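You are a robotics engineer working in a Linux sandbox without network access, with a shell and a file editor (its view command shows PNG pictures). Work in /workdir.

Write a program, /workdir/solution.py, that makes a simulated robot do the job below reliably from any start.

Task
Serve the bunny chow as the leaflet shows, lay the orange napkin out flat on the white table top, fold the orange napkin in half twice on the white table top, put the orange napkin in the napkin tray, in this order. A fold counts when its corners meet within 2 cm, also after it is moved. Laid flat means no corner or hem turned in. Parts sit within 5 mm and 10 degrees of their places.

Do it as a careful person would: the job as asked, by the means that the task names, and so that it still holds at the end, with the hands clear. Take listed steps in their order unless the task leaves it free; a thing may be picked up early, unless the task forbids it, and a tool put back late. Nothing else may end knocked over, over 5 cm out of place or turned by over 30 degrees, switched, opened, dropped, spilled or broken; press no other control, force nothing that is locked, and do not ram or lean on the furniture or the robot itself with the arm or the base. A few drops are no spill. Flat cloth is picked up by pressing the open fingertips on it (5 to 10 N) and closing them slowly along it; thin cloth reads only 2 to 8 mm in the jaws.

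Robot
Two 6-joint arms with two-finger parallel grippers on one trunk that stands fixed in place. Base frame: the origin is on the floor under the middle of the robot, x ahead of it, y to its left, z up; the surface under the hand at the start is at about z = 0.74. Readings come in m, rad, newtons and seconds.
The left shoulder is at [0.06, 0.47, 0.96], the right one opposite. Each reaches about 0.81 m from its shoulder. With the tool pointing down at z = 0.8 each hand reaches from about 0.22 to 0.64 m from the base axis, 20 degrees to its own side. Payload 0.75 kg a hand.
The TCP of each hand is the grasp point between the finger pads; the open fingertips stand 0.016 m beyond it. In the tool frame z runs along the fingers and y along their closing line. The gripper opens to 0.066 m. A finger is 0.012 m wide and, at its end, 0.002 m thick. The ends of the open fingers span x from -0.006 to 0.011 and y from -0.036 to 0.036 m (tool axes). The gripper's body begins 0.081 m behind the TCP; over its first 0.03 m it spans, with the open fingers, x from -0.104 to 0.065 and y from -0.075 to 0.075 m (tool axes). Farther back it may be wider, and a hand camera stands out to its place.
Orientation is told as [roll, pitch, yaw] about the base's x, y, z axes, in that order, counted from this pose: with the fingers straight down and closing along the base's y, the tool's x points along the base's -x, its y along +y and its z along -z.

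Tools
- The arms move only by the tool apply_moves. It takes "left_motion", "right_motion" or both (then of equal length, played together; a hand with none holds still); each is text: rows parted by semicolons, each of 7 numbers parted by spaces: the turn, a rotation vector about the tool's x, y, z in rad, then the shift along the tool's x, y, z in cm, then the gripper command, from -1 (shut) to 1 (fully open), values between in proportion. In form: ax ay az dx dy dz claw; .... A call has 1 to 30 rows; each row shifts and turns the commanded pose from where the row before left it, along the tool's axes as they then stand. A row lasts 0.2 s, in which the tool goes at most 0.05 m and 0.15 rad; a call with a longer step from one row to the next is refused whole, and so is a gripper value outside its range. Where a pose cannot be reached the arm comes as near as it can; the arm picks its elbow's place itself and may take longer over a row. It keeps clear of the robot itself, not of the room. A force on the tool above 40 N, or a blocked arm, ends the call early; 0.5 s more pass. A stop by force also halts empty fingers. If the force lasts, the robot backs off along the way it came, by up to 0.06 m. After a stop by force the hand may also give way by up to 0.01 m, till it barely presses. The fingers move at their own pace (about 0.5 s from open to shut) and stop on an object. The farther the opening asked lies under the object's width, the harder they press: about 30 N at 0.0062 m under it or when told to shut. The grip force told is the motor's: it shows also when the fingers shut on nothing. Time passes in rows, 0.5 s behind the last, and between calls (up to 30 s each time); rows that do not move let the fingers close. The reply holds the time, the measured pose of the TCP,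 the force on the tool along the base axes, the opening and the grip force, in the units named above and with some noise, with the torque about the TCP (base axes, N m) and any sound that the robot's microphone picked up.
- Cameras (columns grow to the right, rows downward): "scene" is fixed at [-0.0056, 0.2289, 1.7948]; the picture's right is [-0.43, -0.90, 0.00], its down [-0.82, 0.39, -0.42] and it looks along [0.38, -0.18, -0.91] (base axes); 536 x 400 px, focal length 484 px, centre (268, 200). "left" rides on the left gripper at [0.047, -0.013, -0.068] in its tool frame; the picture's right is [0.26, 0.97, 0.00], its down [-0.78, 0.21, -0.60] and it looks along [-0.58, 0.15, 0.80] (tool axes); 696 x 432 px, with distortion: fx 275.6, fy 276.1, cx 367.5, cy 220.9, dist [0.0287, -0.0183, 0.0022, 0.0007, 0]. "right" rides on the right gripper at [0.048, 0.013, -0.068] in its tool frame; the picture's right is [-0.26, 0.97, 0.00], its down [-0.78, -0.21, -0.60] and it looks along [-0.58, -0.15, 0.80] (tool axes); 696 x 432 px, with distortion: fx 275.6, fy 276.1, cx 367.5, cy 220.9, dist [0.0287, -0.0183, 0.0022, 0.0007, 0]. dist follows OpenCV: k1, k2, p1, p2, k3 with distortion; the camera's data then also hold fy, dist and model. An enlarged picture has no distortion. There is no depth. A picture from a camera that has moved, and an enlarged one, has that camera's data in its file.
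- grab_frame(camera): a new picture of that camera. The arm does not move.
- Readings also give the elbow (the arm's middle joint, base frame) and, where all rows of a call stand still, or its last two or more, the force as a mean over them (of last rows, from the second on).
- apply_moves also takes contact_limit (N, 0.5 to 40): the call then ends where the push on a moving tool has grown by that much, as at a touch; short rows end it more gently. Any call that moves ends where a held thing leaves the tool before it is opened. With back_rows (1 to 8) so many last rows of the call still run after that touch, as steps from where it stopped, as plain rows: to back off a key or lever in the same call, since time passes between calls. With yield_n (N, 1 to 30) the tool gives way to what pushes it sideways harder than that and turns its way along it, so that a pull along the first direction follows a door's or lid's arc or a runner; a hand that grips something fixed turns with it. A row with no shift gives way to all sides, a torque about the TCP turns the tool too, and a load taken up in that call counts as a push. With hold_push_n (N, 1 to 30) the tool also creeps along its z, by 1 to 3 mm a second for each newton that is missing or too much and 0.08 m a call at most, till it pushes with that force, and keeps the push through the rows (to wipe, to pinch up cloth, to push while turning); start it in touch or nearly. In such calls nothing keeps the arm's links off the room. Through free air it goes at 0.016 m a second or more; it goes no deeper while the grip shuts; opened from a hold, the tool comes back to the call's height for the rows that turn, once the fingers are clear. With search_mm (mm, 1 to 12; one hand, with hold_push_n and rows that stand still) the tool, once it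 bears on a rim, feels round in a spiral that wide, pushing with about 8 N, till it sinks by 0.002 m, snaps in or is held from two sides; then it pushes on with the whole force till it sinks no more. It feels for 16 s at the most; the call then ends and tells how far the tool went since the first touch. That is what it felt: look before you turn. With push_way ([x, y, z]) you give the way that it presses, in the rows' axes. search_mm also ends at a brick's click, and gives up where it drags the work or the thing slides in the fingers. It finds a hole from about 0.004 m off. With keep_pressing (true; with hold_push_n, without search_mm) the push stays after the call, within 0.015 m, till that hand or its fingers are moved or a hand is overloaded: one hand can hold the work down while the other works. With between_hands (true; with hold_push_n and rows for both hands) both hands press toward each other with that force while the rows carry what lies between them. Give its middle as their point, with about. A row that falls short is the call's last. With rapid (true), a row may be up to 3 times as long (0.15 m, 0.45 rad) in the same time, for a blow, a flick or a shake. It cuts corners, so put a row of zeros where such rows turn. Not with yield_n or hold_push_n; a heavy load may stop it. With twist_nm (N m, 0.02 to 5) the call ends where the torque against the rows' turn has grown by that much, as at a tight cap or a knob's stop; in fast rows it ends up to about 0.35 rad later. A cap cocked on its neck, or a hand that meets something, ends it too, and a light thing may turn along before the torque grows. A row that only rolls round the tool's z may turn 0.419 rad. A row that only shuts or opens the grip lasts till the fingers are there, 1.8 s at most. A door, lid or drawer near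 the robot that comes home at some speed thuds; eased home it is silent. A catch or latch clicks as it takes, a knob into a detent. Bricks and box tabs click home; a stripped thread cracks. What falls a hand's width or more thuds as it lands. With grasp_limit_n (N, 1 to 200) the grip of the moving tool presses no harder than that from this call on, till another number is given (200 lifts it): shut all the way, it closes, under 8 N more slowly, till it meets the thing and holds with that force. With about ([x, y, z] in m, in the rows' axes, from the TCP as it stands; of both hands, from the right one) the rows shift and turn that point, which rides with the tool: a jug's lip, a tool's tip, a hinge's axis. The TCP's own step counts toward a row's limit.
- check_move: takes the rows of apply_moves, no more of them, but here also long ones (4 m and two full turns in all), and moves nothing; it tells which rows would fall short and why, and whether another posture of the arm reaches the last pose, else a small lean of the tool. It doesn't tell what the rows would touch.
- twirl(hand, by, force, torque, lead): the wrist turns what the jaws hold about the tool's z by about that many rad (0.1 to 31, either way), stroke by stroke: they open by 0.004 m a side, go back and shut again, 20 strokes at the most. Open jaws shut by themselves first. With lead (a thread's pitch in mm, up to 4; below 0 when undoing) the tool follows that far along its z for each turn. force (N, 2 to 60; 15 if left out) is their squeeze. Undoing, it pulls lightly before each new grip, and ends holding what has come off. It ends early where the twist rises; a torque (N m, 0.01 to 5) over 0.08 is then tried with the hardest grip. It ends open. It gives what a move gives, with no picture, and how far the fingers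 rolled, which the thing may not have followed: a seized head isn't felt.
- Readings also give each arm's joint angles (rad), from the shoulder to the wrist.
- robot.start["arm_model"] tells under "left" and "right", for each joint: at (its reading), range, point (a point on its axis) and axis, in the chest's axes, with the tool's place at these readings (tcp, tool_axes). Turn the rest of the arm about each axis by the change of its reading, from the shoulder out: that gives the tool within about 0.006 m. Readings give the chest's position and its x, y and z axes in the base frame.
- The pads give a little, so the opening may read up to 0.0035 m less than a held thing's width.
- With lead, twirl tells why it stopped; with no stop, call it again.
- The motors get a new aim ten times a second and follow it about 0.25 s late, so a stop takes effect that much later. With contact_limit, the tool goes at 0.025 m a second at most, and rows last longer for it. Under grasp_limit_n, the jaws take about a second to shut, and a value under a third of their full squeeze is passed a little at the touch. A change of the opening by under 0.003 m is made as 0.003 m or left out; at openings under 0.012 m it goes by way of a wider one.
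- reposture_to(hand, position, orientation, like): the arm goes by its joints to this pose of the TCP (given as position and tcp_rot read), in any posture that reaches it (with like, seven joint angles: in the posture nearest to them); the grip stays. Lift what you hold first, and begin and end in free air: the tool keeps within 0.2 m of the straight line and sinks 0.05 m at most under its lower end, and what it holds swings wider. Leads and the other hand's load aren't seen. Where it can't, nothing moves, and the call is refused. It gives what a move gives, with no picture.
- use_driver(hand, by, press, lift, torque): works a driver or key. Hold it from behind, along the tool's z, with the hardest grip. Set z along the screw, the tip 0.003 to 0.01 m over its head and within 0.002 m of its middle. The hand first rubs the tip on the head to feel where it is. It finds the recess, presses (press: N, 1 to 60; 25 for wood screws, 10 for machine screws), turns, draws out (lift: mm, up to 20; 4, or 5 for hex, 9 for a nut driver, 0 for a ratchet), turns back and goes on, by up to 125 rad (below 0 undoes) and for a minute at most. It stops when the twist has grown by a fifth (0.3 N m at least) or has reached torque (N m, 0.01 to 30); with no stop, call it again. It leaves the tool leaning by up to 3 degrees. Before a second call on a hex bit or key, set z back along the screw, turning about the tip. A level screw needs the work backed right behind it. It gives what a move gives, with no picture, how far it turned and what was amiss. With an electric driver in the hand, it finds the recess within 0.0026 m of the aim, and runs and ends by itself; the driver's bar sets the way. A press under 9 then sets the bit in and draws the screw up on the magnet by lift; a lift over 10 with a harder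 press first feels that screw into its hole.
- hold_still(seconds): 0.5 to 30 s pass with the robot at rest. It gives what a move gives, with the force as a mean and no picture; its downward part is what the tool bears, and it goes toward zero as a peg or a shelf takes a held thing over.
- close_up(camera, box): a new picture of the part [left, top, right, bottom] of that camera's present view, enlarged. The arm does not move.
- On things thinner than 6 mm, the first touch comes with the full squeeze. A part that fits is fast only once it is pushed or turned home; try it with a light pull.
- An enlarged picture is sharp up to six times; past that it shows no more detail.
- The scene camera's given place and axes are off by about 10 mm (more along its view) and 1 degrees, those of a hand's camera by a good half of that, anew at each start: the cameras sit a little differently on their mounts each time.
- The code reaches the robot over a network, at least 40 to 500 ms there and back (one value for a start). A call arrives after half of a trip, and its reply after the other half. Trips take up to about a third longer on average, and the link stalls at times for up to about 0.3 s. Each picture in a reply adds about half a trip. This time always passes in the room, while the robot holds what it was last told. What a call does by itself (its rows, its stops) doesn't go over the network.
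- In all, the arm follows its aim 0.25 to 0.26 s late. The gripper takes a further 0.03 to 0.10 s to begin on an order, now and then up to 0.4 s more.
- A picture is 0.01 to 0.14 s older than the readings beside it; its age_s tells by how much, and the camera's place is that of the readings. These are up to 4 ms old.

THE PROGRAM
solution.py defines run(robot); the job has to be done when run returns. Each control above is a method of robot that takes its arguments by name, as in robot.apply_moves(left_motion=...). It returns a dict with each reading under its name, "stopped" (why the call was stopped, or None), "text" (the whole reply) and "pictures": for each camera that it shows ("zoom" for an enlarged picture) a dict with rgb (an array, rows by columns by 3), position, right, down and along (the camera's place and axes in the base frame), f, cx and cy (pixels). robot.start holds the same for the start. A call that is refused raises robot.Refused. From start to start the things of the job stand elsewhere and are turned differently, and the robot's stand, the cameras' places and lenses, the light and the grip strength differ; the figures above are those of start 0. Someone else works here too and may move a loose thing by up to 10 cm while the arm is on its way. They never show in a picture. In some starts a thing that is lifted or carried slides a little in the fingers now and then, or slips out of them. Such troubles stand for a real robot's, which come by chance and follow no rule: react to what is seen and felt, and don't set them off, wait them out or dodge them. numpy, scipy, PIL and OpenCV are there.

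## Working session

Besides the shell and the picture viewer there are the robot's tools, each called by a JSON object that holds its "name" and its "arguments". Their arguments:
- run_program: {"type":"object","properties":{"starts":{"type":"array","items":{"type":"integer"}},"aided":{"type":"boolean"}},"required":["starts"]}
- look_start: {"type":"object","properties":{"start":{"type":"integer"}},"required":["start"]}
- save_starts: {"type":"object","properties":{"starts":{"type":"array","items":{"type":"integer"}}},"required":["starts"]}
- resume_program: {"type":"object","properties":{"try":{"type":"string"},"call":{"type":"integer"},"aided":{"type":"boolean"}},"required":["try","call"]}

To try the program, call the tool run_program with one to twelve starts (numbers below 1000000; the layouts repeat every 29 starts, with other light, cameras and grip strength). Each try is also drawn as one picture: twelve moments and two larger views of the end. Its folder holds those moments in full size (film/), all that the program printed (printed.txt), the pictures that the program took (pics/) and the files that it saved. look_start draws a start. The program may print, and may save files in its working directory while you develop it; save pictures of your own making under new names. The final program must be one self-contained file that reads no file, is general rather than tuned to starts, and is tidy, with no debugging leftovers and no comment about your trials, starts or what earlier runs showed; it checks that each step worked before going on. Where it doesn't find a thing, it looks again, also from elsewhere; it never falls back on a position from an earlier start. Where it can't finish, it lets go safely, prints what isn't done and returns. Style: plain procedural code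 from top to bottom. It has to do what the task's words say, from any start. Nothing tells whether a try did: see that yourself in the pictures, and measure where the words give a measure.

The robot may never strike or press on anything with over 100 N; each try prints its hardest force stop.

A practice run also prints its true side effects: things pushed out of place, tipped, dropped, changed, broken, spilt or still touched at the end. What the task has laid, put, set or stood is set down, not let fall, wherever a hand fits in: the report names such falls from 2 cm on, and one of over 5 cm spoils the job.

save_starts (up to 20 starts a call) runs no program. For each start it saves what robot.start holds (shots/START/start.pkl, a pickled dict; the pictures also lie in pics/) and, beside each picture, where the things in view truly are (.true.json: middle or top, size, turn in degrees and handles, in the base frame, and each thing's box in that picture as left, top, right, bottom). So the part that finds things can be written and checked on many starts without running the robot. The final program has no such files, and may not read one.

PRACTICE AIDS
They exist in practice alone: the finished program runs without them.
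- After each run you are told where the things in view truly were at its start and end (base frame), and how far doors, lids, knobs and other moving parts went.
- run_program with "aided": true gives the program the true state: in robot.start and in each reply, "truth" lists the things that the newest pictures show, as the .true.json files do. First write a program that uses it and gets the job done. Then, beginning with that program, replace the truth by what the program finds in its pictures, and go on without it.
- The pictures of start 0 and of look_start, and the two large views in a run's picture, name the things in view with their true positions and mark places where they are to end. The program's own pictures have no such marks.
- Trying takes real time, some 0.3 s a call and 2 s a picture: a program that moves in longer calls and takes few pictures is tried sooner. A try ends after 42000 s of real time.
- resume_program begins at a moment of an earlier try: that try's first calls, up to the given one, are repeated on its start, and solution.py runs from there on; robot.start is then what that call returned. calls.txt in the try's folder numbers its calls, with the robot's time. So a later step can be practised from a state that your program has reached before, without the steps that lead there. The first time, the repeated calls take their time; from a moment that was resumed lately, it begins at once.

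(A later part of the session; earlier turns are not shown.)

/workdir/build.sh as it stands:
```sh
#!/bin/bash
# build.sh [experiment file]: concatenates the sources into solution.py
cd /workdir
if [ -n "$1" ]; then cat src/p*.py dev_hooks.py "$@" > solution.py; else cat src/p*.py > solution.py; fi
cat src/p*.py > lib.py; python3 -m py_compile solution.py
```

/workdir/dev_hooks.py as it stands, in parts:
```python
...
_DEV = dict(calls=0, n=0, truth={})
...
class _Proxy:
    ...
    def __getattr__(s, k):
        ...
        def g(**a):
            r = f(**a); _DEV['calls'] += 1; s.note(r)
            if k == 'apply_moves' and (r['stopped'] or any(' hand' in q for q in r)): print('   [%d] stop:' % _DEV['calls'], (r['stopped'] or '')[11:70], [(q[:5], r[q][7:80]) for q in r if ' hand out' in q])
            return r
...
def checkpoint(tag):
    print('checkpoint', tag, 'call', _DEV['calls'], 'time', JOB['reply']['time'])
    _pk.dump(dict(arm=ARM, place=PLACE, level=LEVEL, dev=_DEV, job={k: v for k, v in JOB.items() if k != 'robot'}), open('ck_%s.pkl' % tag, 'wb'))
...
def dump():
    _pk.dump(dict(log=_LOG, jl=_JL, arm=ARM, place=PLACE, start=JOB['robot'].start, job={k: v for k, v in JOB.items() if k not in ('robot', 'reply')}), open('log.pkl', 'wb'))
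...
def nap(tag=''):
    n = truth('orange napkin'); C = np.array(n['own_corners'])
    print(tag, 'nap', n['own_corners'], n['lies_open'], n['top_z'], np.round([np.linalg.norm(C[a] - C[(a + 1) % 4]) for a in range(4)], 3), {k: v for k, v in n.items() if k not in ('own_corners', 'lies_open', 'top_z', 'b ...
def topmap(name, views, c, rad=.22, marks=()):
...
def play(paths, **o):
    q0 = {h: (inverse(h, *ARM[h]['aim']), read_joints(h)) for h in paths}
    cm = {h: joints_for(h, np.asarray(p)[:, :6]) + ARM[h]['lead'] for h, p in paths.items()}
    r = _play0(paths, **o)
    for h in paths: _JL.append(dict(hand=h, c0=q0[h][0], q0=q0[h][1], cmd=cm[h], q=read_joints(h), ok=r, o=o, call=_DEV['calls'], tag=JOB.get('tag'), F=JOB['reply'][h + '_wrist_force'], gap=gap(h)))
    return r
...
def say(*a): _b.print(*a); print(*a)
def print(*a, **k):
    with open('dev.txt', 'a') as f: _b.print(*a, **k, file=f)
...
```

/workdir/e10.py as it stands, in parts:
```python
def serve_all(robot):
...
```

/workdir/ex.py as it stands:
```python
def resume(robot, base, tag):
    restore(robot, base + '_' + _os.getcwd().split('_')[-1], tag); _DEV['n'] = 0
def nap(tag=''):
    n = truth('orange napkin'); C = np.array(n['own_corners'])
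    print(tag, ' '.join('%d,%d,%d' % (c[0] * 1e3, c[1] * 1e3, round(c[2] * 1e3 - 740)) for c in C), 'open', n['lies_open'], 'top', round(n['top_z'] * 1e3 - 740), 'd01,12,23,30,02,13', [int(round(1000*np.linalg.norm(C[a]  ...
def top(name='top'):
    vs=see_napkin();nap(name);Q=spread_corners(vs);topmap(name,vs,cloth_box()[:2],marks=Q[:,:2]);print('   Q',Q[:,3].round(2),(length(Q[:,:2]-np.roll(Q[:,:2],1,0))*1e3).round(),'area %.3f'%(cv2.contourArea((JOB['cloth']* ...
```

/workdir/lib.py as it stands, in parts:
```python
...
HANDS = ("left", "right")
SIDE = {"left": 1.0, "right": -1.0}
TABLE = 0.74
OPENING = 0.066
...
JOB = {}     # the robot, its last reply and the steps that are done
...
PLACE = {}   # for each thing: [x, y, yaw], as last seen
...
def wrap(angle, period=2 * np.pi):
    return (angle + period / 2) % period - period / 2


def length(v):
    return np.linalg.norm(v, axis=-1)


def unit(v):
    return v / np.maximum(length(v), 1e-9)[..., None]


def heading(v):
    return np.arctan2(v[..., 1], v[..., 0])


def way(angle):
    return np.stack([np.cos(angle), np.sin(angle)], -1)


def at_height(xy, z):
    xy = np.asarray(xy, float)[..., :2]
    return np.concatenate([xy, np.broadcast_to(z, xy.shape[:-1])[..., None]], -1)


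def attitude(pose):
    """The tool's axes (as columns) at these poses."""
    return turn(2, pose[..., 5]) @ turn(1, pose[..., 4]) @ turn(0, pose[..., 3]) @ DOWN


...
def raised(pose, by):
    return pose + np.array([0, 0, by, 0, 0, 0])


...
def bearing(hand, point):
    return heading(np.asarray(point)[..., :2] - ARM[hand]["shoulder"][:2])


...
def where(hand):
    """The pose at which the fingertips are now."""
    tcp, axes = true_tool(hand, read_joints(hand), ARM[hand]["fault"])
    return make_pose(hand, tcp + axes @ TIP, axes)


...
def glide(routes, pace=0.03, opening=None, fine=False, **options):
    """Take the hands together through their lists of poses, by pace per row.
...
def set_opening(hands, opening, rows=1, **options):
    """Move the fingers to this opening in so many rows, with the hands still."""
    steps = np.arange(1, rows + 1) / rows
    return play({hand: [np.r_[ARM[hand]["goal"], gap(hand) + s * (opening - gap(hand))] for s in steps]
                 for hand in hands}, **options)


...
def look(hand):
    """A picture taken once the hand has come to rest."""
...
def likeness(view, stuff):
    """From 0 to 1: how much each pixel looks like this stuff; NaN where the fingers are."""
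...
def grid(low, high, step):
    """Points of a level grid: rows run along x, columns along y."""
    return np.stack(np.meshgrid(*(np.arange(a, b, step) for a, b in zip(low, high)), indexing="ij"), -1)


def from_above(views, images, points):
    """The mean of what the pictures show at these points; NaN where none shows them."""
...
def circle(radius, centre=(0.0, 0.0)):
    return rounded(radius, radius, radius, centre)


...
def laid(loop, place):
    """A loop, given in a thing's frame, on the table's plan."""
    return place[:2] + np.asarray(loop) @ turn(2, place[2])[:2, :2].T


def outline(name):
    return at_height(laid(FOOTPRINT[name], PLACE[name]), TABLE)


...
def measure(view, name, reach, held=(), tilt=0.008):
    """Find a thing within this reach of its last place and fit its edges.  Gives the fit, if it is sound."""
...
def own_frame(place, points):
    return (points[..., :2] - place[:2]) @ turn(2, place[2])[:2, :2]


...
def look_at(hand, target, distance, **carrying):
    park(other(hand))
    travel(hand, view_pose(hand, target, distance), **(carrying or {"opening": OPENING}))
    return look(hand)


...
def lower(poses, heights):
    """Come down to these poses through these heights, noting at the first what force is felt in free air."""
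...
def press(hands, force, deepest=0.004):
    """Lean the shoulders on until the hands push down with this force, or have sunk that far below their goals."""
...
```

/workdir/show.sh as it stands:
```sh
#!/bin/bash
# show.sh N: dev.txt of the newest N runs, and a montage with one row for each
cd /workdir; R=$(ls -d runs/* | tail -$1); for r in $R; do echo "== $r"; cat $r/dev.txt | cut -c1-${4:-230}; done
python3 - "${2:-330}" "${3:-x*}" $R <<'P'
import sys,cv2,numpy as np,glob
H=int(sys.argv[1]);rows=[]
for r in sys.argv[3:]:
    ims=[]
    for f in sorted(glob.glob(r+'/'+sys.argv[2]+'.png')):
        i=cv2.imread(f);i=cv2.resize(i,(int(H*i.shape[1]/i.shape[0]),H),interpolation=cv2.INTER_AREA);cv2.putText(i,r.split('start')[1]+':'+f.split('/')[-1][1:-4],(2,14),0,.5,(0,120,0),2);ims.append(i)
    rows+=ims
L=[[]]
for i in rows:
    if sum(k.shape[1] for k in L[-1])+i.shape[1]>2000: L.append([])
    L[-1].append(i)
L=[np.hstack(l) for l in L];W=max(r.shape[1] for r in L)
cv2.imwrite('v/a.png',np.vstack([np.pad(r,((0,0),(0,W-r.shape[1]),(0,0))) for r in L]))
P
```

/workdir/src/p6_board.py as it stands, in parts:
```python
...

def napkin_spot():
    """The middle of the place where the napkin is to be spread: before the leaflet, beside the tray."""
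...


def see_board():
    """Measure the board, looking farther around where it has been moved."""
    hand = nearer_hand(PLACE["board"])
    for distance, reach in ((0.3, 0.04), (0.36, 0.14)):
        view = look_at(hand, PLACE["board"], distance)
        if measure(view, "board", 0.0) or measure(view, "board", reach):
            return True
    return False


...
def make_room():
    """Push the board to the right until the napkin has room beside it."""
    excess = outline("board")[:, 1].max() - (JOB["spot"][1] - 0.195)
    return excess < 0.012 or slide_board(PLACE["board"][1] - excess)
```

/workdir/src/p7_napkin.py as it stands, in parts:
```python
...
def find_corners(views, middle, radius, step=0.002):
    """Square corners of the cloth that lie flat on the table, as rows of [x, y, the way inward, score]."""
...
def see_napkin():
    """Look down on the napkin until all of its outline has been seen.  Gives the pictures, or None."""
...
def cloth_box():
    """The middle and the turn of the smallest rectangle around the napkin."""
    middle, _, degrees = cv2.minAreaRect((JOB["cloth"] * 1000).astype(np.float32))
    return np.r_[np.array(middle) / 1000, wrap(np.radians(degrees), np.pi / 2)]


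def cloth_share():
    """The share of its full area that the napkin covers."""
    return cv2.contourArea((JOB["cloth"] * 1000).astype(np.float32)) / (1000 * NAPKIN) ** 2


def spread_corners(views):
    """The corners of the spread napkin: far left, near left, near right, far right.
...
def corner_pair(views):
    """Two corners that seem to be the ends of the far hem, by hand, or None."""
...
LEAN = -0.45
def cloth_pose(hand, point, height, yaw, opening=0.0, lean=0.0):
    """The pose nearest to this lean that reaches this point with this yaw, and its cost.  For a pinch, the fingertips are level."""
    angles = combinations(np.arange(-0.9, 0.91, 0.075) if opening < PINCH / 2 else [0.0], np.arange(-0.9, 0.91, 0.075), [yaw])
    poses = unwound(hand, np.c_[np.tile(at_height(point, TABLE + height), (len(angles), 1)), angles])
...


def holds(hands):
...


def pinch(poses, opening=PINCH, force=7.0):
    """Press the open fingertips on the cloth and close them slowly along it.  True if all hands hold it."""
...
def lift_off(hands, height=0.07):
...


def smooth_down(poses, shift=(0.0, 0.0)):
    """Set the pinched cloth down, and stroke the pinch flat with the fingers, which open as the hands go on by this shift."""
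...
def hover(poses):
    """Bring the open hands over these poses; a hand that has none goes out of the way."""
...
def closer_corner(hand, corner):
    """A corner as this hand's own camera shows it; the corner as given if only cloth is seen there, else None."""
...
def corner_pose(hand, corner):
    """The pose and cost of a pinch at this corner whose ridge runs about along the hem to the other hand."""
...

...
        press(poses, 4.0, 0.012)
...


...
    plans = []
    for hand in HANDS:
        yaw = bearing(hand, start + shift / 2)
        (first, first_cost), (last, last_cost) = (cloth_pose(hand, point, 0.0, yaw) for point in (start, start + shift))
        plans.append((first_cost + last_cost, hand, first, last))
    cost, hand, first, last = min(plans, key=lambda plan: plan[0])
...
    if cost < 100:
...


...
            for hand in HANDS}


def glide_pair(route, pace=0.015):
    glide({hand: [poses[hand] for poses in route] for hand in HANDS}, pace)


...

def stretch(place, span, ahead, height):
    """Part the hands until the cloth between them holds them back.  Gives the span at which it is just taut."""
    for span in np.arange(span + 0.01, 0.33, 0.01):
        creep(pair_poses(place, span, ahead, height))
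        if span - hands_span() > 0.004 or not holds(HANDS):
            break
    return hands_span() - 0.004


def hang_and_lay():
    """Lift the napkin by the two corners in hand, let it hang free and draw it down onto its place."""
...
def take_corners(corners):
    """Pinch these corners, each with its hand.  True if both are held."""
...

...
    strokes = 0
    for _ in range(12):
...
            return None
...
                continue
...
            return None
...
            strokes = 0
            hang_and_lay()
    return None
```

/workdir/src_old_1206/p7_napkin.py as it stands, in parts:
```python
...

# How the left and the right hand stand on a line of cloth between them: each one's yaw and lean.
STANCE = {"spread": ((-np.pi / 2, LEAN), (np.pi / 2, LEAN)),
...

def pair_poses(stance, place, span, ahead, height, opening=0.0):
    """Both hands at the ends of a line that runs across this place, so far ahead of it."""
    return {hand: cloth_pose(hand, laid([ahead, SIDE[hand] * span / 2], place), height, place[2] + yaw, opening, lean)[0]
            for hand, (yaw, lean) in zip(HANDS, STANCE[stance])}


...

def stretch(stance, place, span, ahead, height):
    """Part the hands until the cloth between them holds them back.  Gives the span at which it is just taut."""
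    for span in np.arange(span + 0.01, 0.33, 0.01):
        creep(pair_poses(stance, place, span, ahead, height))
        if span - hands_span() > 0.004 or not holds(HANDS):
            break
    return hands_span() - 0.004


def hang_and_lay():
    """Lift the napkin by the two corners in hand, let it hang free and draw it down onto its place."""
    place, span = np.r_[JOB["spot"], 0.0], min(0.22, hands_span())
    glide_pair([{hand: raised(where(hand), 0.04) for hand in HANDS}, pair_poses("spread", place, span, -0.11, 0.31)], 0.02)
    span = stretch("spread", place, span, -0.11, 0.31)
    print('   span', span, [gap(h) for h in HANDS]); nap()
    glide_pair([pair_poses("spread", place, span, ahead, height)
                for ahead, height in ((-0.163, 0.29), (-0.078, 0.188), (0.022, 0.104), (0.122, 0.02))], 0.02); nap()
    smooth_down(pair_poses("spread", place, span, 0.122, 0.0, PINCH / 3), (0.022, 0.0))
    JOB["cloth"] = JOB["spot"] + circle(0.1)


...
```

View /workdir/v/a.png

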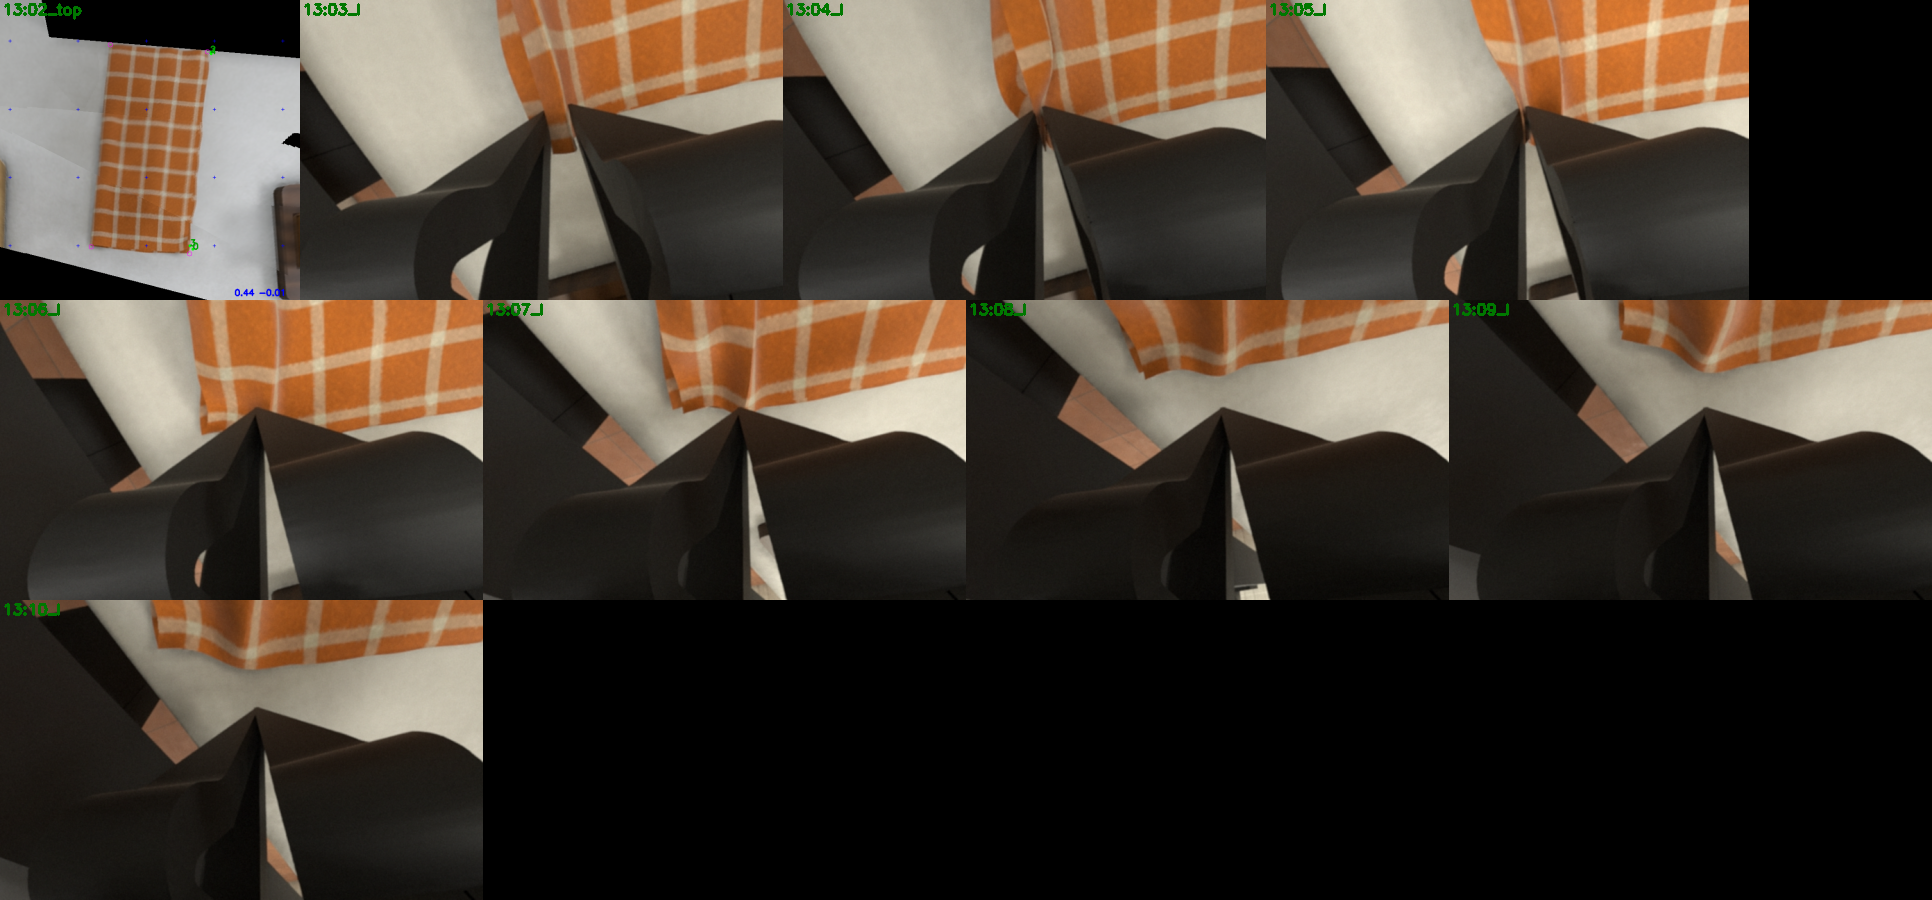

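```bash
cd /workdir && cp -r src src_old_$(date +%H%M) && python3 - <<'P'
s=open('src/p7_napkin.py').read()
a=s.index("def stroke(start");b=s.index("# How the left and the right hand stand")
s=s[:a]+'''def slide(route, opening=0.0):
    """Press the fingertips on the cloth at the first of these poses and slide it along the table through the others."""
    hover(route[0])
    glide({hand: raised(pose, 0.04) for hand, pose in route[0].items()}, pace=0.015, opening=opening)
    lower(route[0], [0.022, 0.012, 0.004])
    for poses in route[1:]:
        press(poses, 4.0, 0.012)
        glide({hand: raised(pose, 0.003) for hand, pose in poses.items()}, pace=0.01, fine=True)
    lift_off(route[0])


def stroke(start, shift):
    """Draw this point of the cloth along the table, with the hand that reaches it best."""
    plans = []
    for hand in HANDS:
        yaw = bearing(hand, start + shift / 2)
        (first, first_cost), (last, last_cost) = (cloth_pose(hand, point, 0.0, yaw) for point in (start, start + shift))
        plans.append((first_cost + last_cost, hand, first, last))
    cost, hand, first, last = min(plans, key=lambda plan: plan[0])
    print('   stroke', hand, round(cost, 1), first[:2], shift)
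    if cost < 100:
        slide([{hand: first}, {hand: last}])


'''+s[s.index("def glide_pair"):]
s=s.replace('''def glide_pair(route''','''def pair_poses(place, span, ahead, height, opening=0.0):
    """Both hands, leaning outward, at the ends of a line that runs across this place, so far ahead of it."""
    return {hand: cloth_pose(hand, laid([ahead, SIDE[hand] * span / 2], place), height, place[2] - SIDE[hand] * np.pi / 2, opening, LEAN)[0]
            for hand in HANDS}


def glide_pair(route''')
s=s.replace('pair_poses("spread", ','pair_poses(').replace('stretch("spread", ','stretch(').replace('def stretch(stance, ','def stretch(').replace('pair_poses(stance, ','pair_poses(')
s+='''

def lay_flat():
    """Spread the napkin on its place.  Gives its corners once it is seen to lie flat, else None."""
    strokes = 0
    for _ in range(12):
        views = see_napkin()
        if views is None:
            return None
        corners, share = spread_corners(views), cloth_share()
        nap('LAY share %.3f %s' % (share, corners[:, 3].round(2))); topmap('lay', views, cloth_box()[:2], marks=corners[:, :2])
        if share > 0.86 and corners[:, 3].min() > 0:
            if share > 0.935 or (share > 0.91 and strokes > 1):
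                return corners
            if strokes < 3:
                strokes += 1
                corner = corners[corners[:, 3].argmin()]
                stroke(corner[:2] + 0.012 * way(corner[2]), -0.02 * way(corner[2]))
                continue
        pair = corner_pair(views)
        if pair is None:
            return None
        hand = max(HANDS, key=lambda hand: corner_pose(hand, pair[hand])[1])
        if corner_pose(hand, pair[hand])[1] > 3:
            start = pair[hand][:2] + 0.02 * way(pair[hand][2])
            stroke(start, np.clip(JOB["spot"] + [0.05, SIDE[hand] * 0.12] - start, -0.08, 0.08))
        elif take_corners(pair):
            strokes = 0
            hang_and_lay()
    return None
'''
open('src/p7_napkin.py','w').write(s)
s=open('src/p6_board.py').read()
a=s.index("def napkin_spot");b=s.index("def see_board")
s=s[:a]+'''def napkin_spot():
    """The middle of the place where the napkin is to be spread: before the leaflet, beside the tray."""
    farthest = PLACE["leaflet"][0] if "leaflet" in PLACE else JOB["edge"] + 0.41
    x = min(max(JOB["edge"] + 0.185, 0.42), farthest - 0.185)
    return np.array([max(x, 0.365), min(0.03, outline("tray")[:, 1].min() - 0.19)])


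'''+s[b:]
open('src/p6_board.py','w').write(s)
s=open('dev_hooks.py').read()
s=s.replace("print('   [%d] stop:' % _DEV['calls'], r['stopped'], [(q, r[q]) for q in r if ' hand' in q])","print('   [%d] stop:' % _DEV['calls'], (r['stopped'] or '')[11:70], [(q[:5], r[q][7:80]) for q in r if ' hand out' in q])")
open('dev_hooks.py','w').write(s)
P
cat > src/p8_fold.py <<'P'


# ---------------------------------------------------------------- folding

# A hem is taken with one finger on the cloth and the other on the table beside it.  For one layer and for two: how far
# inside the hem that finger comes down, the opening, whether the hands face in (1) or out (-1), and their lean.
HEM_GRIPS = {1: (0.022, 0.034, 1, -0.4), 2: (0.032, 0.044, -1, 0.3)}
BESIDE = 0.02
# The held hem's way down onto the other one: how far short of it, and how high.
FOLD_PATH = ((0.138, 0.145), (0.09, 0.105), (0.055, 0.06))
DROP = 0.028


def fold_pose(hand, layers, corner, forward, ahead, height, opening=0.0):
    """The pose and cost of a hand that is so far ahead of this corner, in the direction of the fold."""
    facing, lean = HEM_GRIPS[layers][2:]
    inward = SIDE[hand] * np.sign(forward[0]) * np.array([forward[1], -forward[0]])
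    return cloth_pose(hand, corner[:2] + ahead * forward + BESIDE * inward, height, heading(facing * inward), opening, lean)


def hem_pose(hand, layers, corner, forward):
    """The pose and cost of the grip at this corner, tipped so that the outer finger bears on the table."""
    inside, opening = HEM_GRIPS[layers][:2]
    pose, cost = fold_pose(hand, layers, corner, forward, inside - opening / 2, 0.0, opening)
    pose[3] += 0.025 * layers * np.sign(attitude(pose)[:2, 1] @ forward)
    return pose, cost


def plan_fold(corners, layers):
    """The corners to lift and those to lay them on, by hand, and the direction: away from the robot or towards it."""
    plans = []
    for first, second, extra in (([1, 2], [0, 3], 0.0), ([0, 3], [1, 2], 2.0)):
        lift, land = dict(zip(HANDS, corners[first])), dict(zip(HANDS, corners[second]))
        forward = unit((corners[second] - corners[first])[:, :2].sum(0))
        cost = sum(hem_pose(hand, layers, lift[hand], forward)[1] + 50 * (lift[hand][0] < 0.257)
                   + fold_pose(hand, layers, land[hand], forward, -0.022, DROP)[1] for hand in HANDS)
        plans.append((cost + extra, lift, land, forward))
    print('   fold costs', [round(p[0], 1) for p in plans])
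    return min(plans, key=lambda plan: plan[0])[1:]


def left_behind(hand, point, forward):
    """True if cloth is seen lying on the table where this hand has lifted its corner from."""
    points = at_height(laid(grid((-0.012, -0.02), (0.016, 0.021), 0.004), np.r_[point, heading(forward)]), TABLE + 0.002)
    view = look(hand)
    like = from_above([view], [likeness(view, "cloth")], points)
    print('   behind', hand, np.nanmean(like).round(2), np.isnan(like).mean().round(2)); cv2.imwrite('y%02d_b%s.png' % (_DEV['n'], hand), view['rgb'][..., ::-1])
    return np.nan_to_num(like).mean() > 0.25


def drop_hem(layers, corners, forward, start, end):
    """Let go of the hem a little above its place, moving on meanwhile, so that it uncurls as it sinks."""
    steps = zip(np.linspace(start, end, 4), (0.0, 0.044, 0.044, 0.044))
    rows = [{hand: np.r_[fold_pose(hand, layers, corners[hand], forward, ahead, DROP)[0], opening] for hand in HANDS} for ahead, opening in steps]
    play({hand: [row[hand] for row in rows] for hand in HANDS})
    set_opening(HANDS, 0.044)
    lift_off(HANDS)


def fold(corners, layers):
    """Take one end of the napkin by its two corners and lay it over on the other end.  Gives the direction, or None."""
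    lift, land, forward = plan_fold(corners, layers)
    inside, opening = HEM_GRIPS[layers][:2]
    hover({hand: hem_pose(hand, layers, lift[hand], forward)[0] for hand in HANDS})
    lift = {hand: closer_corner(hand, lift[hand]) for hand in HANDS}
    if any(corner is None for corner in lift.values()):
        return None

    def carry(ends, path):
        glide_pair([{hand: fold_pose(hand, layers, ends[hand], forward, ahead, height)[0] for hand in HANDS} for ahead, height in path])
        return holds(HANDS)

    held = pinch({hand: hem_pose(hand, layers, lift[hand], forward)[0] for hand in HANDS}, opening, 6.0 + layers); nap('   pinched')
    # The closing fingers draw the whole napkin towards them.
    land = {hand: land[hand] - np.r_[(opening / 2 - 0.004) * forward, 0, 0] for hand in HANDS}
    taken = {hand: where(hand)[:2] for hand in HANDS}
    held = held and carry(lift, [(0.075, 0.08)]); nap('   lifted')
    held = held and not any([left_behind(hand, taken[hand], forward) for hand in HANDS])
    if not (held and carry(land, [(-short, height - 0.005 * (layers - 1)) for short, height in FOLD_PATH[:1]])):
        carry(lift, [(0.06, 0.065), (0.02, DROP)])
        drop_hem(layers, lift, forward, 0.015, -0.005)
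        return None
    nap('   apex')
    carry(land, [(-short, height) for short, height in FOLD_PATH[1:]]); nap('   late')
    for hand in HANDS:
        found = find_corners([look(hand)], land[hand][:2], 0.03)
        found = found[np.abs(wrap(found[:, 2] - land[hand][2])) < 0.5]; print('   land', hand, (found[:1] - land[hand]).round(3))
        land[hand] = found[0] if len(found) else land[hand]
    carry(land, [(-inside - 0.006, DROP)]); nap('   down')
    drop_hem(layers, land, forward, -inside - 0.002, -0.01); nap('   dropped')
    JOB["cloth"] = (land["left"] + land["right"])[:2] / 2 - 0.07 * forward + circle(0.1)
    return forward


def turn_strip(forward):
    """Turn the once folded napkin a quarter round on the table, its fold to the left, with a fingertip of each hand."""
    start, sign = cloth_box(), np.sign(forward[0])
    end = np.r_[JOB["spot"][0] + 0.004, min(JOB["spot"][1], 0.0), -sign * np.pi / 2]
    places = [start + share * (end - start) for share in np.linspace(0, 1, 7)]
    slide([{hand: cloth_pose(hand, laid([0.0, SIDE[hand] * 0.12], place), 0.0, place[2] + sign * np.pi / 2)[0] for hand in HANDS} for place in places])
    JOB["cloth"] = end[:2] + circle(0.1)


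def folded_corners(tag):
    views = see_napkin()
    corners = spread_corners(views)
    sides = length(corners[:, :2] - np.roll(corners[:, :2], 1, 0))
    nap('%s share %.3f %s %s' % (tag, cloth_share(), corners[:, 3].round(2), (sides * 1e3).round())); topmap(tag, views, cloth_box()[:2], marks=corners[:, :2])
    return corners


def put_in_tray(forward):
    """Turn the folded napkin's last fold towards the tray, take it there, draw it over the rim and lay it down inside."""
    hand, start = "left", cloth_box()
    measure(look_at(hand, PLACE["tray"], 0.3), "tray", 0.14)
    tray = np.r_[PLACE["tray"][:2], wrap(PLACE["tray"][2], np.pi / 2)]
    start[2] += np.sign(forward[0]) * np.pi / 2
    end = np.r_[np.clip(laid([0.0, -0.2], tray)[0], JOB["edge"] + 0.12, 0.48), outline("tray")[:, 1].min() - 0.12, tray[2]]
    end[0] = max(end[0], 0.32)
    slide([{hand: cloth_pose(hand, place[:2], 0.0, place[2] - tray[2] / 2, OPENING)[0]} for place in np.linspace(start, end, 7)], OPENING)
    JOB["cloth"] = end[:2] + circle(0.1)
    folded_corners('SPUN')
    box = cloth_box()
    box[2] = tray[2] + wrap(box[2] - tray[2], np.pi / 2)
    reach = own_frame(box, JOB["cloth"])
    edge = np.median(reach[(np.abs(reach[:, 0]) < 0.02) & (reach[:, 1] > 0), 1])
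    pose, cost = cloth_pose(hand, laid([0.0, edge - 0.012], box), 0.0, box[2], 0.05)
    pose[3] -= 0.06
    print('   carry', pose, cost, PLACE['tray'], attitude(pose)[:, 1].round(2))
    hover({hand: pose})
    if not pinch({hand: pose}, 0.05, 8.0):
        smooth_down({hand: pose})
        return False
    nap('   pinched')

    def over(ahead, height):
        return cloth_pose(hand, laid([0.0, ahead], tray), height, tray[2])[0]

    glide({hand: [raised(pose, 0.05), over(-0.1, 0.07)]}, pace=0.015); nap('   rim')
    glide({hand: [over(0.03, 0.05), over(0.055, 0.018)]}, pace=0.015); nap('   in')
    set_opening([hand], 0.024, 2)
    lift_off([hand]); nap('TRAY')
    return True
P
cat > e21.py <<'P'
STAGES=['room','flat','f1','turned','f2']
def napkin(first='room'):
    k=STAGES.index(first)
    if k<1:
        JOB['tag']='heap';JOB['Q']=lay_flat()
        if JOB['Q'] is None: return say('no flat')
        checkpoint('flat')
    if k<2:
        JOB['tag']='f1';JOB['fw']=fold(JOB['Q'],1);JOB['Q']=folded_corners('F1')
        if JOB['fw'] is None: return say('no f1')
        checkpoint('f1')
    if k<3:
        turn_strip(JOB['fw']);JOB['Q']=folded_corners('TURNED');checkpoint('turned')
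    if k<4:
        for _ in range(3):
            JOB['fw']=fold(JOB['Q'],2);JOB['Q']=folded_corners('F2')
            if JOB['fw'] is not None: break
        else: return say('no f2')
        checkpoint('f2')
    put_in_tray(JOB['fw'])
    v=look_at('left',PLACE['tray'],.3);topmap('tray',[v],PLACE['tray']);checkpoint('tray')
P
cat > e22.py <<'P'
def run(robot):
    try:
        serve_all(robot)
        JOB['tag']='room';JOB['spot']=napkin_spot();print('NAPKIN spot',JOB['spot'],JOB['edge'],PLACE.get('leaflet'))
        say('room',make_room(),JOB['spot'])
        checkpoint('room');napkin()
    finally: dump()
P
cat > e23.py <<'P'
def run(robot):
    resume(robot,'052','room')
    try:
        JOB['spot']=napkin_spot();make_room();print('NAPKIN spot',JOB['spot'],JOB['edge'],PLACE.get('leaflet'))
        napkin()
    finally: dump()
P
./build.sh ex.py e21.py e23.py; grep -n "def laid" -A6 src/p*.py; grep -n "def own_frame" -A6 src/p*.py
```

```text
src/p2_sight.py:311:def laid(loop, place):
src/p2_sight.py-312-    """A loop, given in a thing's frame, on the table's plan."""
src/p2_sight.py-313-    return place[:2] + np.asarray(loop) @ turn(2, place[2])[:2, :2].T
src/p2_sight.py-314-
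src/p2_sight.py-315-
src/p2_sight.py-316-def outline(name):
src/p2_sight.py-317-    return at_height(laid(FOOTPRINT[name], PLACE[name]), TABLE)
src/p2_sight.py:409:def own_frame(place, points):
src/p2_sight.py-410-    return (points[..., :2] - place[:2]) @ turn(2, place[2])[:2, :2]
src/p2_sight.py-411-
src/p2_sight.py-412-
src/p2_sight.py-413-def distance_to(name, points):
src/p2_sight.py-414-    """How far these points lie beside a thing, and how far above it."""
src/p2_sight.py-415-    half_x, half_y, radius, height = SIZE[name]
```

{"name": "resume_program", "arguments": {"try": "052_start8", "call": 285, "aided": true}}

```text
start 8: the program ran to its end; ended at 862 s after 246 calls; force stops 0; side effects: none; picture: runs/068_start8/film.png
truly, at the start (base frame, m): serving board middle [0.293, -0.067, 0.748], turned -87.0 degrees; curry-filled loaf middle [0.48, -0.174, 0.77], turned 85.0 degrees; bread plug middle [0.311, -0.301, 0.752], turned -95.0 degrees; sambal spoon middle [0.503, -0.043, 0.746], turned 108.0 degrees; carrot sambal dish middle [0.516, -0.353, 0.756], turned -104.0 degrees; chutney dish middle [0.562, -0.154, 0.756], turned 70.0 degrees; raita dish middle [0.31, -0.38, 0.756], turned 47.0 degrees; orange napkin middle [0.455, 0.181, 0.76], its own corners [[0.439, 0.205, 0.74], [0.402, 0.144, 0.758], [0.46, 0.046, 0.741], [0.534, 0.232, 0.742]], 27% lying open; white table top top [0.506, 0.04, 0.74], turned -90.0 degrees; tray top [0.357, 0.433, 0.745], turned -79.0 degrees; leaflet middle [0.707, -0.158, 0.873], turned -91.0 degrees; napkin tray middle [0.357, 0.433, 0.754], turned -79.0 degrees
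truly, at the end (base frame, m): serving board middle [0.326, -0.286, 0.748], turned -83.0 degrees; curry-filled loaf middle [0.319, -0.223, 0.779], turned -83.0 degrees; bread plug middle [0.32, -0.224, 0.812], turned 97.0 degrees; sambal spoon middle [0.274, -0.334, 0.755], turned -83.0 degrees; carrot sambal dish middle [0.377, -0.291, 0.765], turned -159.0 degrees; chutney dish middle [0.385, -0.354, 0.765], turned -2.0 degrees; raita dish middle [0.327, -0.33, 0.765], turned 113.0 degrees; orange napkin middle [0.348, 0.435, 0.749], its own corners [[0.294, 0.35, 0.747], [0.292, 0.359, 0.751], [0.285, 0.38, 0.763], [0.293, 0.349, 0.746]], 25% lying open; white table top top [0.506, 0.04, 0.74], turned -90.0 degrees; tray top [0.357, 0.433, 0.745], turned -79.0 degrees; napkin tray middle [0.357, 0.433, 0.754], turned -79.0 degrees
```

```bash
cd /workdir && ./show.sh 1 300 '[xy]*' 170
```

```text
== runs/068_start8
   slide [ 0.3224 -0.2424  4.8291] -0.2848304477778558
   push right [ 0.3094 -0.1311  0.747   0.      0.2     1.6876] 0.267501328636705
   slide [ 0.3275 -0.286   4.8334] -0.2848304477778558
NAPKIN spot [0.42 0.03] 0.18100000000000008 [ 0.6099 -0.157  -0.02  ]
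LAY share 0.257 [0.47 0.   0.86 0.  ] 439,205,0 402,144,18 460,46,1 534,232,2 open 0.27 top 67 d01,12,23,30,02,13 [74, 115, 200, 99, 160, 159]
   corner left [-0.002  0.002  0.     0.04 ]
   corner right [-0.002  0.     0.     0.005]
   take {'left': array([ 0.5106,  0.2262,  0.74  ,  0.    , -0.45  , -1.8178]), 'right': array([ 0.4585,  0.0715,  0.74  ,  0.    , -0.675 ,  0.5746])}
   touch [(array([ 3.6, -2.1,  4.3]), 6.6), (array([3.6, 3.2, 5.5]), 7.2)] gap [0.0022, 0.0025]
   span 0.28651673328018706 [0.0019, 0.0022]
 318,154,50 299,-115,54 307,-128,308 313,167,291 open 0.08 top 316 d01,12,23,30,02,13 [270, 254, 296, 241, 382, 369]
 280,162,1 288,-125,1 534,-124,9 548,167,1 open 0.9 top 18 d01,12,23,30,02,13 [287, 246, 291, 268, 383, 391]
LAY share 0.920 [0.57 0.87 0.93 0.66] 291,161,1 297,-127,1 571,-131,1 580,157,2 open 0.96 top 11 d01,12,23,30,02,13 [288, 274, 288, 289, 405, 401]
   stroke left 0.9 [0.5751 0.1499] [0.0172 0.0103]
LAY share 0.933 [0.76 0.93 0.97 0.62] 295,165,1 297,-125,1 574,-132,1 587,162,1 open 0.96 top 10 d01,12,23,30,02,13 [290, 277, 294, 292, 407, 408]
   stroke right 1.2 [ 0.5693 -0.1216] [ 0.0124 -0.0157]
LAY share 0.941 [0.72 0.88 0.93 0.71] 298,164,1 295,-124,1 579,-140,1 592,154,1 open 0.97 top 8 d01,12,23,30,02,13 [288, 284, 294, 294, 414, 407]
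checkpoint flat call 390 time 626.4
   fold costs [np.float64(0.4), np.float64(124.3)]
   corner left [-0.002  0.002  0.     0.055]
   corner right [0.    0.    0.    0.072]
   touch [(array([ 0.8, -0.5,  3.4]), 7.6), (array([0.4, 0.9, 2. ]), 7.5)]   [403] stop: row 5 (left hand): the held thing left the tool; the comman []
 gap [0.0015, 0.0019]
   pinched 303,152,2 300,-120,12 557,-150,1 579,145,2 open 0.92 top 15 d01,12,23,30,02,13 [272, 259, 296, 276, 395, 385]
   lifted 365,153,68 366,-129,75 564,-149,1 578,144,3 open 0.74 top 78 d01,12,23,30,02,13 [282, 212, 293, 223, 368, 353]
   behind left 0.0 0.19
   behind right 0.0 0.21
   apex 440,149,143 423,-133,143 570,-149,1 576,143,2 open 0.53 top 146 d01,12,23,30,02,13 [283, 205, 292, 196, 355, 346]
   late 523,144,58 505,-137,63 571,-149,1 574,142,2 open 0.5 top 67 d01,12,23,30,02,13 [282, 91, 291, 76, 302, 294]
   land left [[-0.008 -0.01   0.16   0.243]]
   land right [[ 0.008 -0.006  0.16   0.163]]
   down 540,133,25 541,-142,31 575,-150,1 574,141,2 open 0.49 top 42 d01,12,23,30,02,13 [275, 46, 291, 42, 286, 286]
   dropped 573,139,4 574,-146,11 578,-150,1 573,141,1 open 0.5 top 14 d01,12,23,30,02,13 [285, 11, 291, 4, 289, 287]
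F1 share 0.482 [0.86 0.95 0.92 0.84] [292. 148. 298. 148.] 573,139,4 574,-146,11 578,-150,1 573,141,1 open 0.5 top 14 d01,12,23,30,02,13 [285, 11, 291, 4, 289, 287]
checkpoint f1 call 433 time 689.5
TURNED share 0.480 [0.89 0.86 0.98 0.74] [148. 297. 146. 294.] 571,-63,4 284,-77,11 280,-80,1 573,-62,1 open 0.51 top 14 d01,12,23,30,02,13 [287, 11, 294, 4, 292, 290]
checkpoint turned call 457 time 741.1
   fold costs [np.float64(0.8), np.float64(203.1)]
   corner left [0.    0.    0.    0.105]
   corner right [ 0.     0.     0.    -0.006]
   touch [(array([-0.6, -0.6,  4. ]), 11.4), (array([ 0.3, -1.3,  1.5]), 9.3)] gap [0.0022, 0.0031]
   pinched 554,-65,4 293,-68,22 292,-77,1 556,-64,1 open 0.46 top 23 d01,12,23,30,02,13 [262, 23, 264, 4, 262, 264]
   lifted 554,-65,4 345,-70,81 343,-75,56 556,-64,1 open 0.38 top 84 d01,12,23,30,02,13 [223, 26, 220, 4, 218, 226]
   behind left 0.0 0.06
   behind right 0.0 0.0
   apex 554,-65,4 413,-65,152 412,-70,126 556,-64,1 open 0.27 top 155 d01,12,23,30,02,13 [204, 26, 191, 4, 187, 208]
   late 554,-65,4 494,-61,68 492,-65,43 556,-64,1 open 0.26 top 73 d01,12,23,30,02,13 [88, 25, 77, 4, 73, 91]
   land left [[ 0.004 -0.002 -0.08  -0.099]]
   land right [[0.002 0.    0.    0.075]]
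   down 557,-65,3 514,-62,40 517,-65,14 559,-64,1 open 0.26 top 45 d01,12,23,30,02,13 [57, 26, 44, 3, 41, 60]
   dropped 557,-65,1 557,-62,9 543,-62,25 559,-64,1 open 0.26 top 25 d01,12,23,30,02,13 [9, 21, 29, 2, 28, 8]
F2 share 0.245 [0.91 0.67 0.75 0.69] [150. 149. 151. 145.] 557,-65,1 557,-62,9 543,-62,25 559,-64,1 open 0.26 top 25 d01,12,23,30,02,13 [9, 21, 29, 2, 28, 8]
checkpoint f2 call 493 time 799.4
SPUN share 0.243 [0.74 0.92 0.77 0.88] [146. 153. 145. 148.] 339,110,2 342,111,8 339,125,24 340,108,1 open 0.26 top 24 d01,12,23,30,02,13 [7, 21, 29, 2, 27, 8]
   carry [ 0.3869  0.2532  0.74   -0.06   -0.      0.1853] 1.232595164407831e-30 [0.3588 0.4331 0.189 ] [-0.18  0.98 -0.06]
   touch [(array([-0.3, -0. ,  2.3]), 10.4)] gap [0.0028]
   pinched 342,123,2 344,125,7 336,149,20 342,121,1 open 0.23 top 27 d01,12,23,30,02,13 [6, 28, 34, 2, 32, 7]
   rim 312,231,2 313,235,8 305,258,17 312,229,1 open 0.19 top 80 d01,12,23,30,02,13 [7, 26, 34, 2, 32, 9]
   in 294,350,7 292,360,11 284,383,23 293,349,6 open 0.24 top 43 d01,12,23,30,02,13 [11, 27, 39, 2, 38, 12]
TRAY 294,350,7 292,359,11 285,380,23 293,349,6 open 0.25 top 30 d01,12,23,30,02,13 [10, 25, 36, 2, 35, 11]
checkpoint tray call 531 time 862.2
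```

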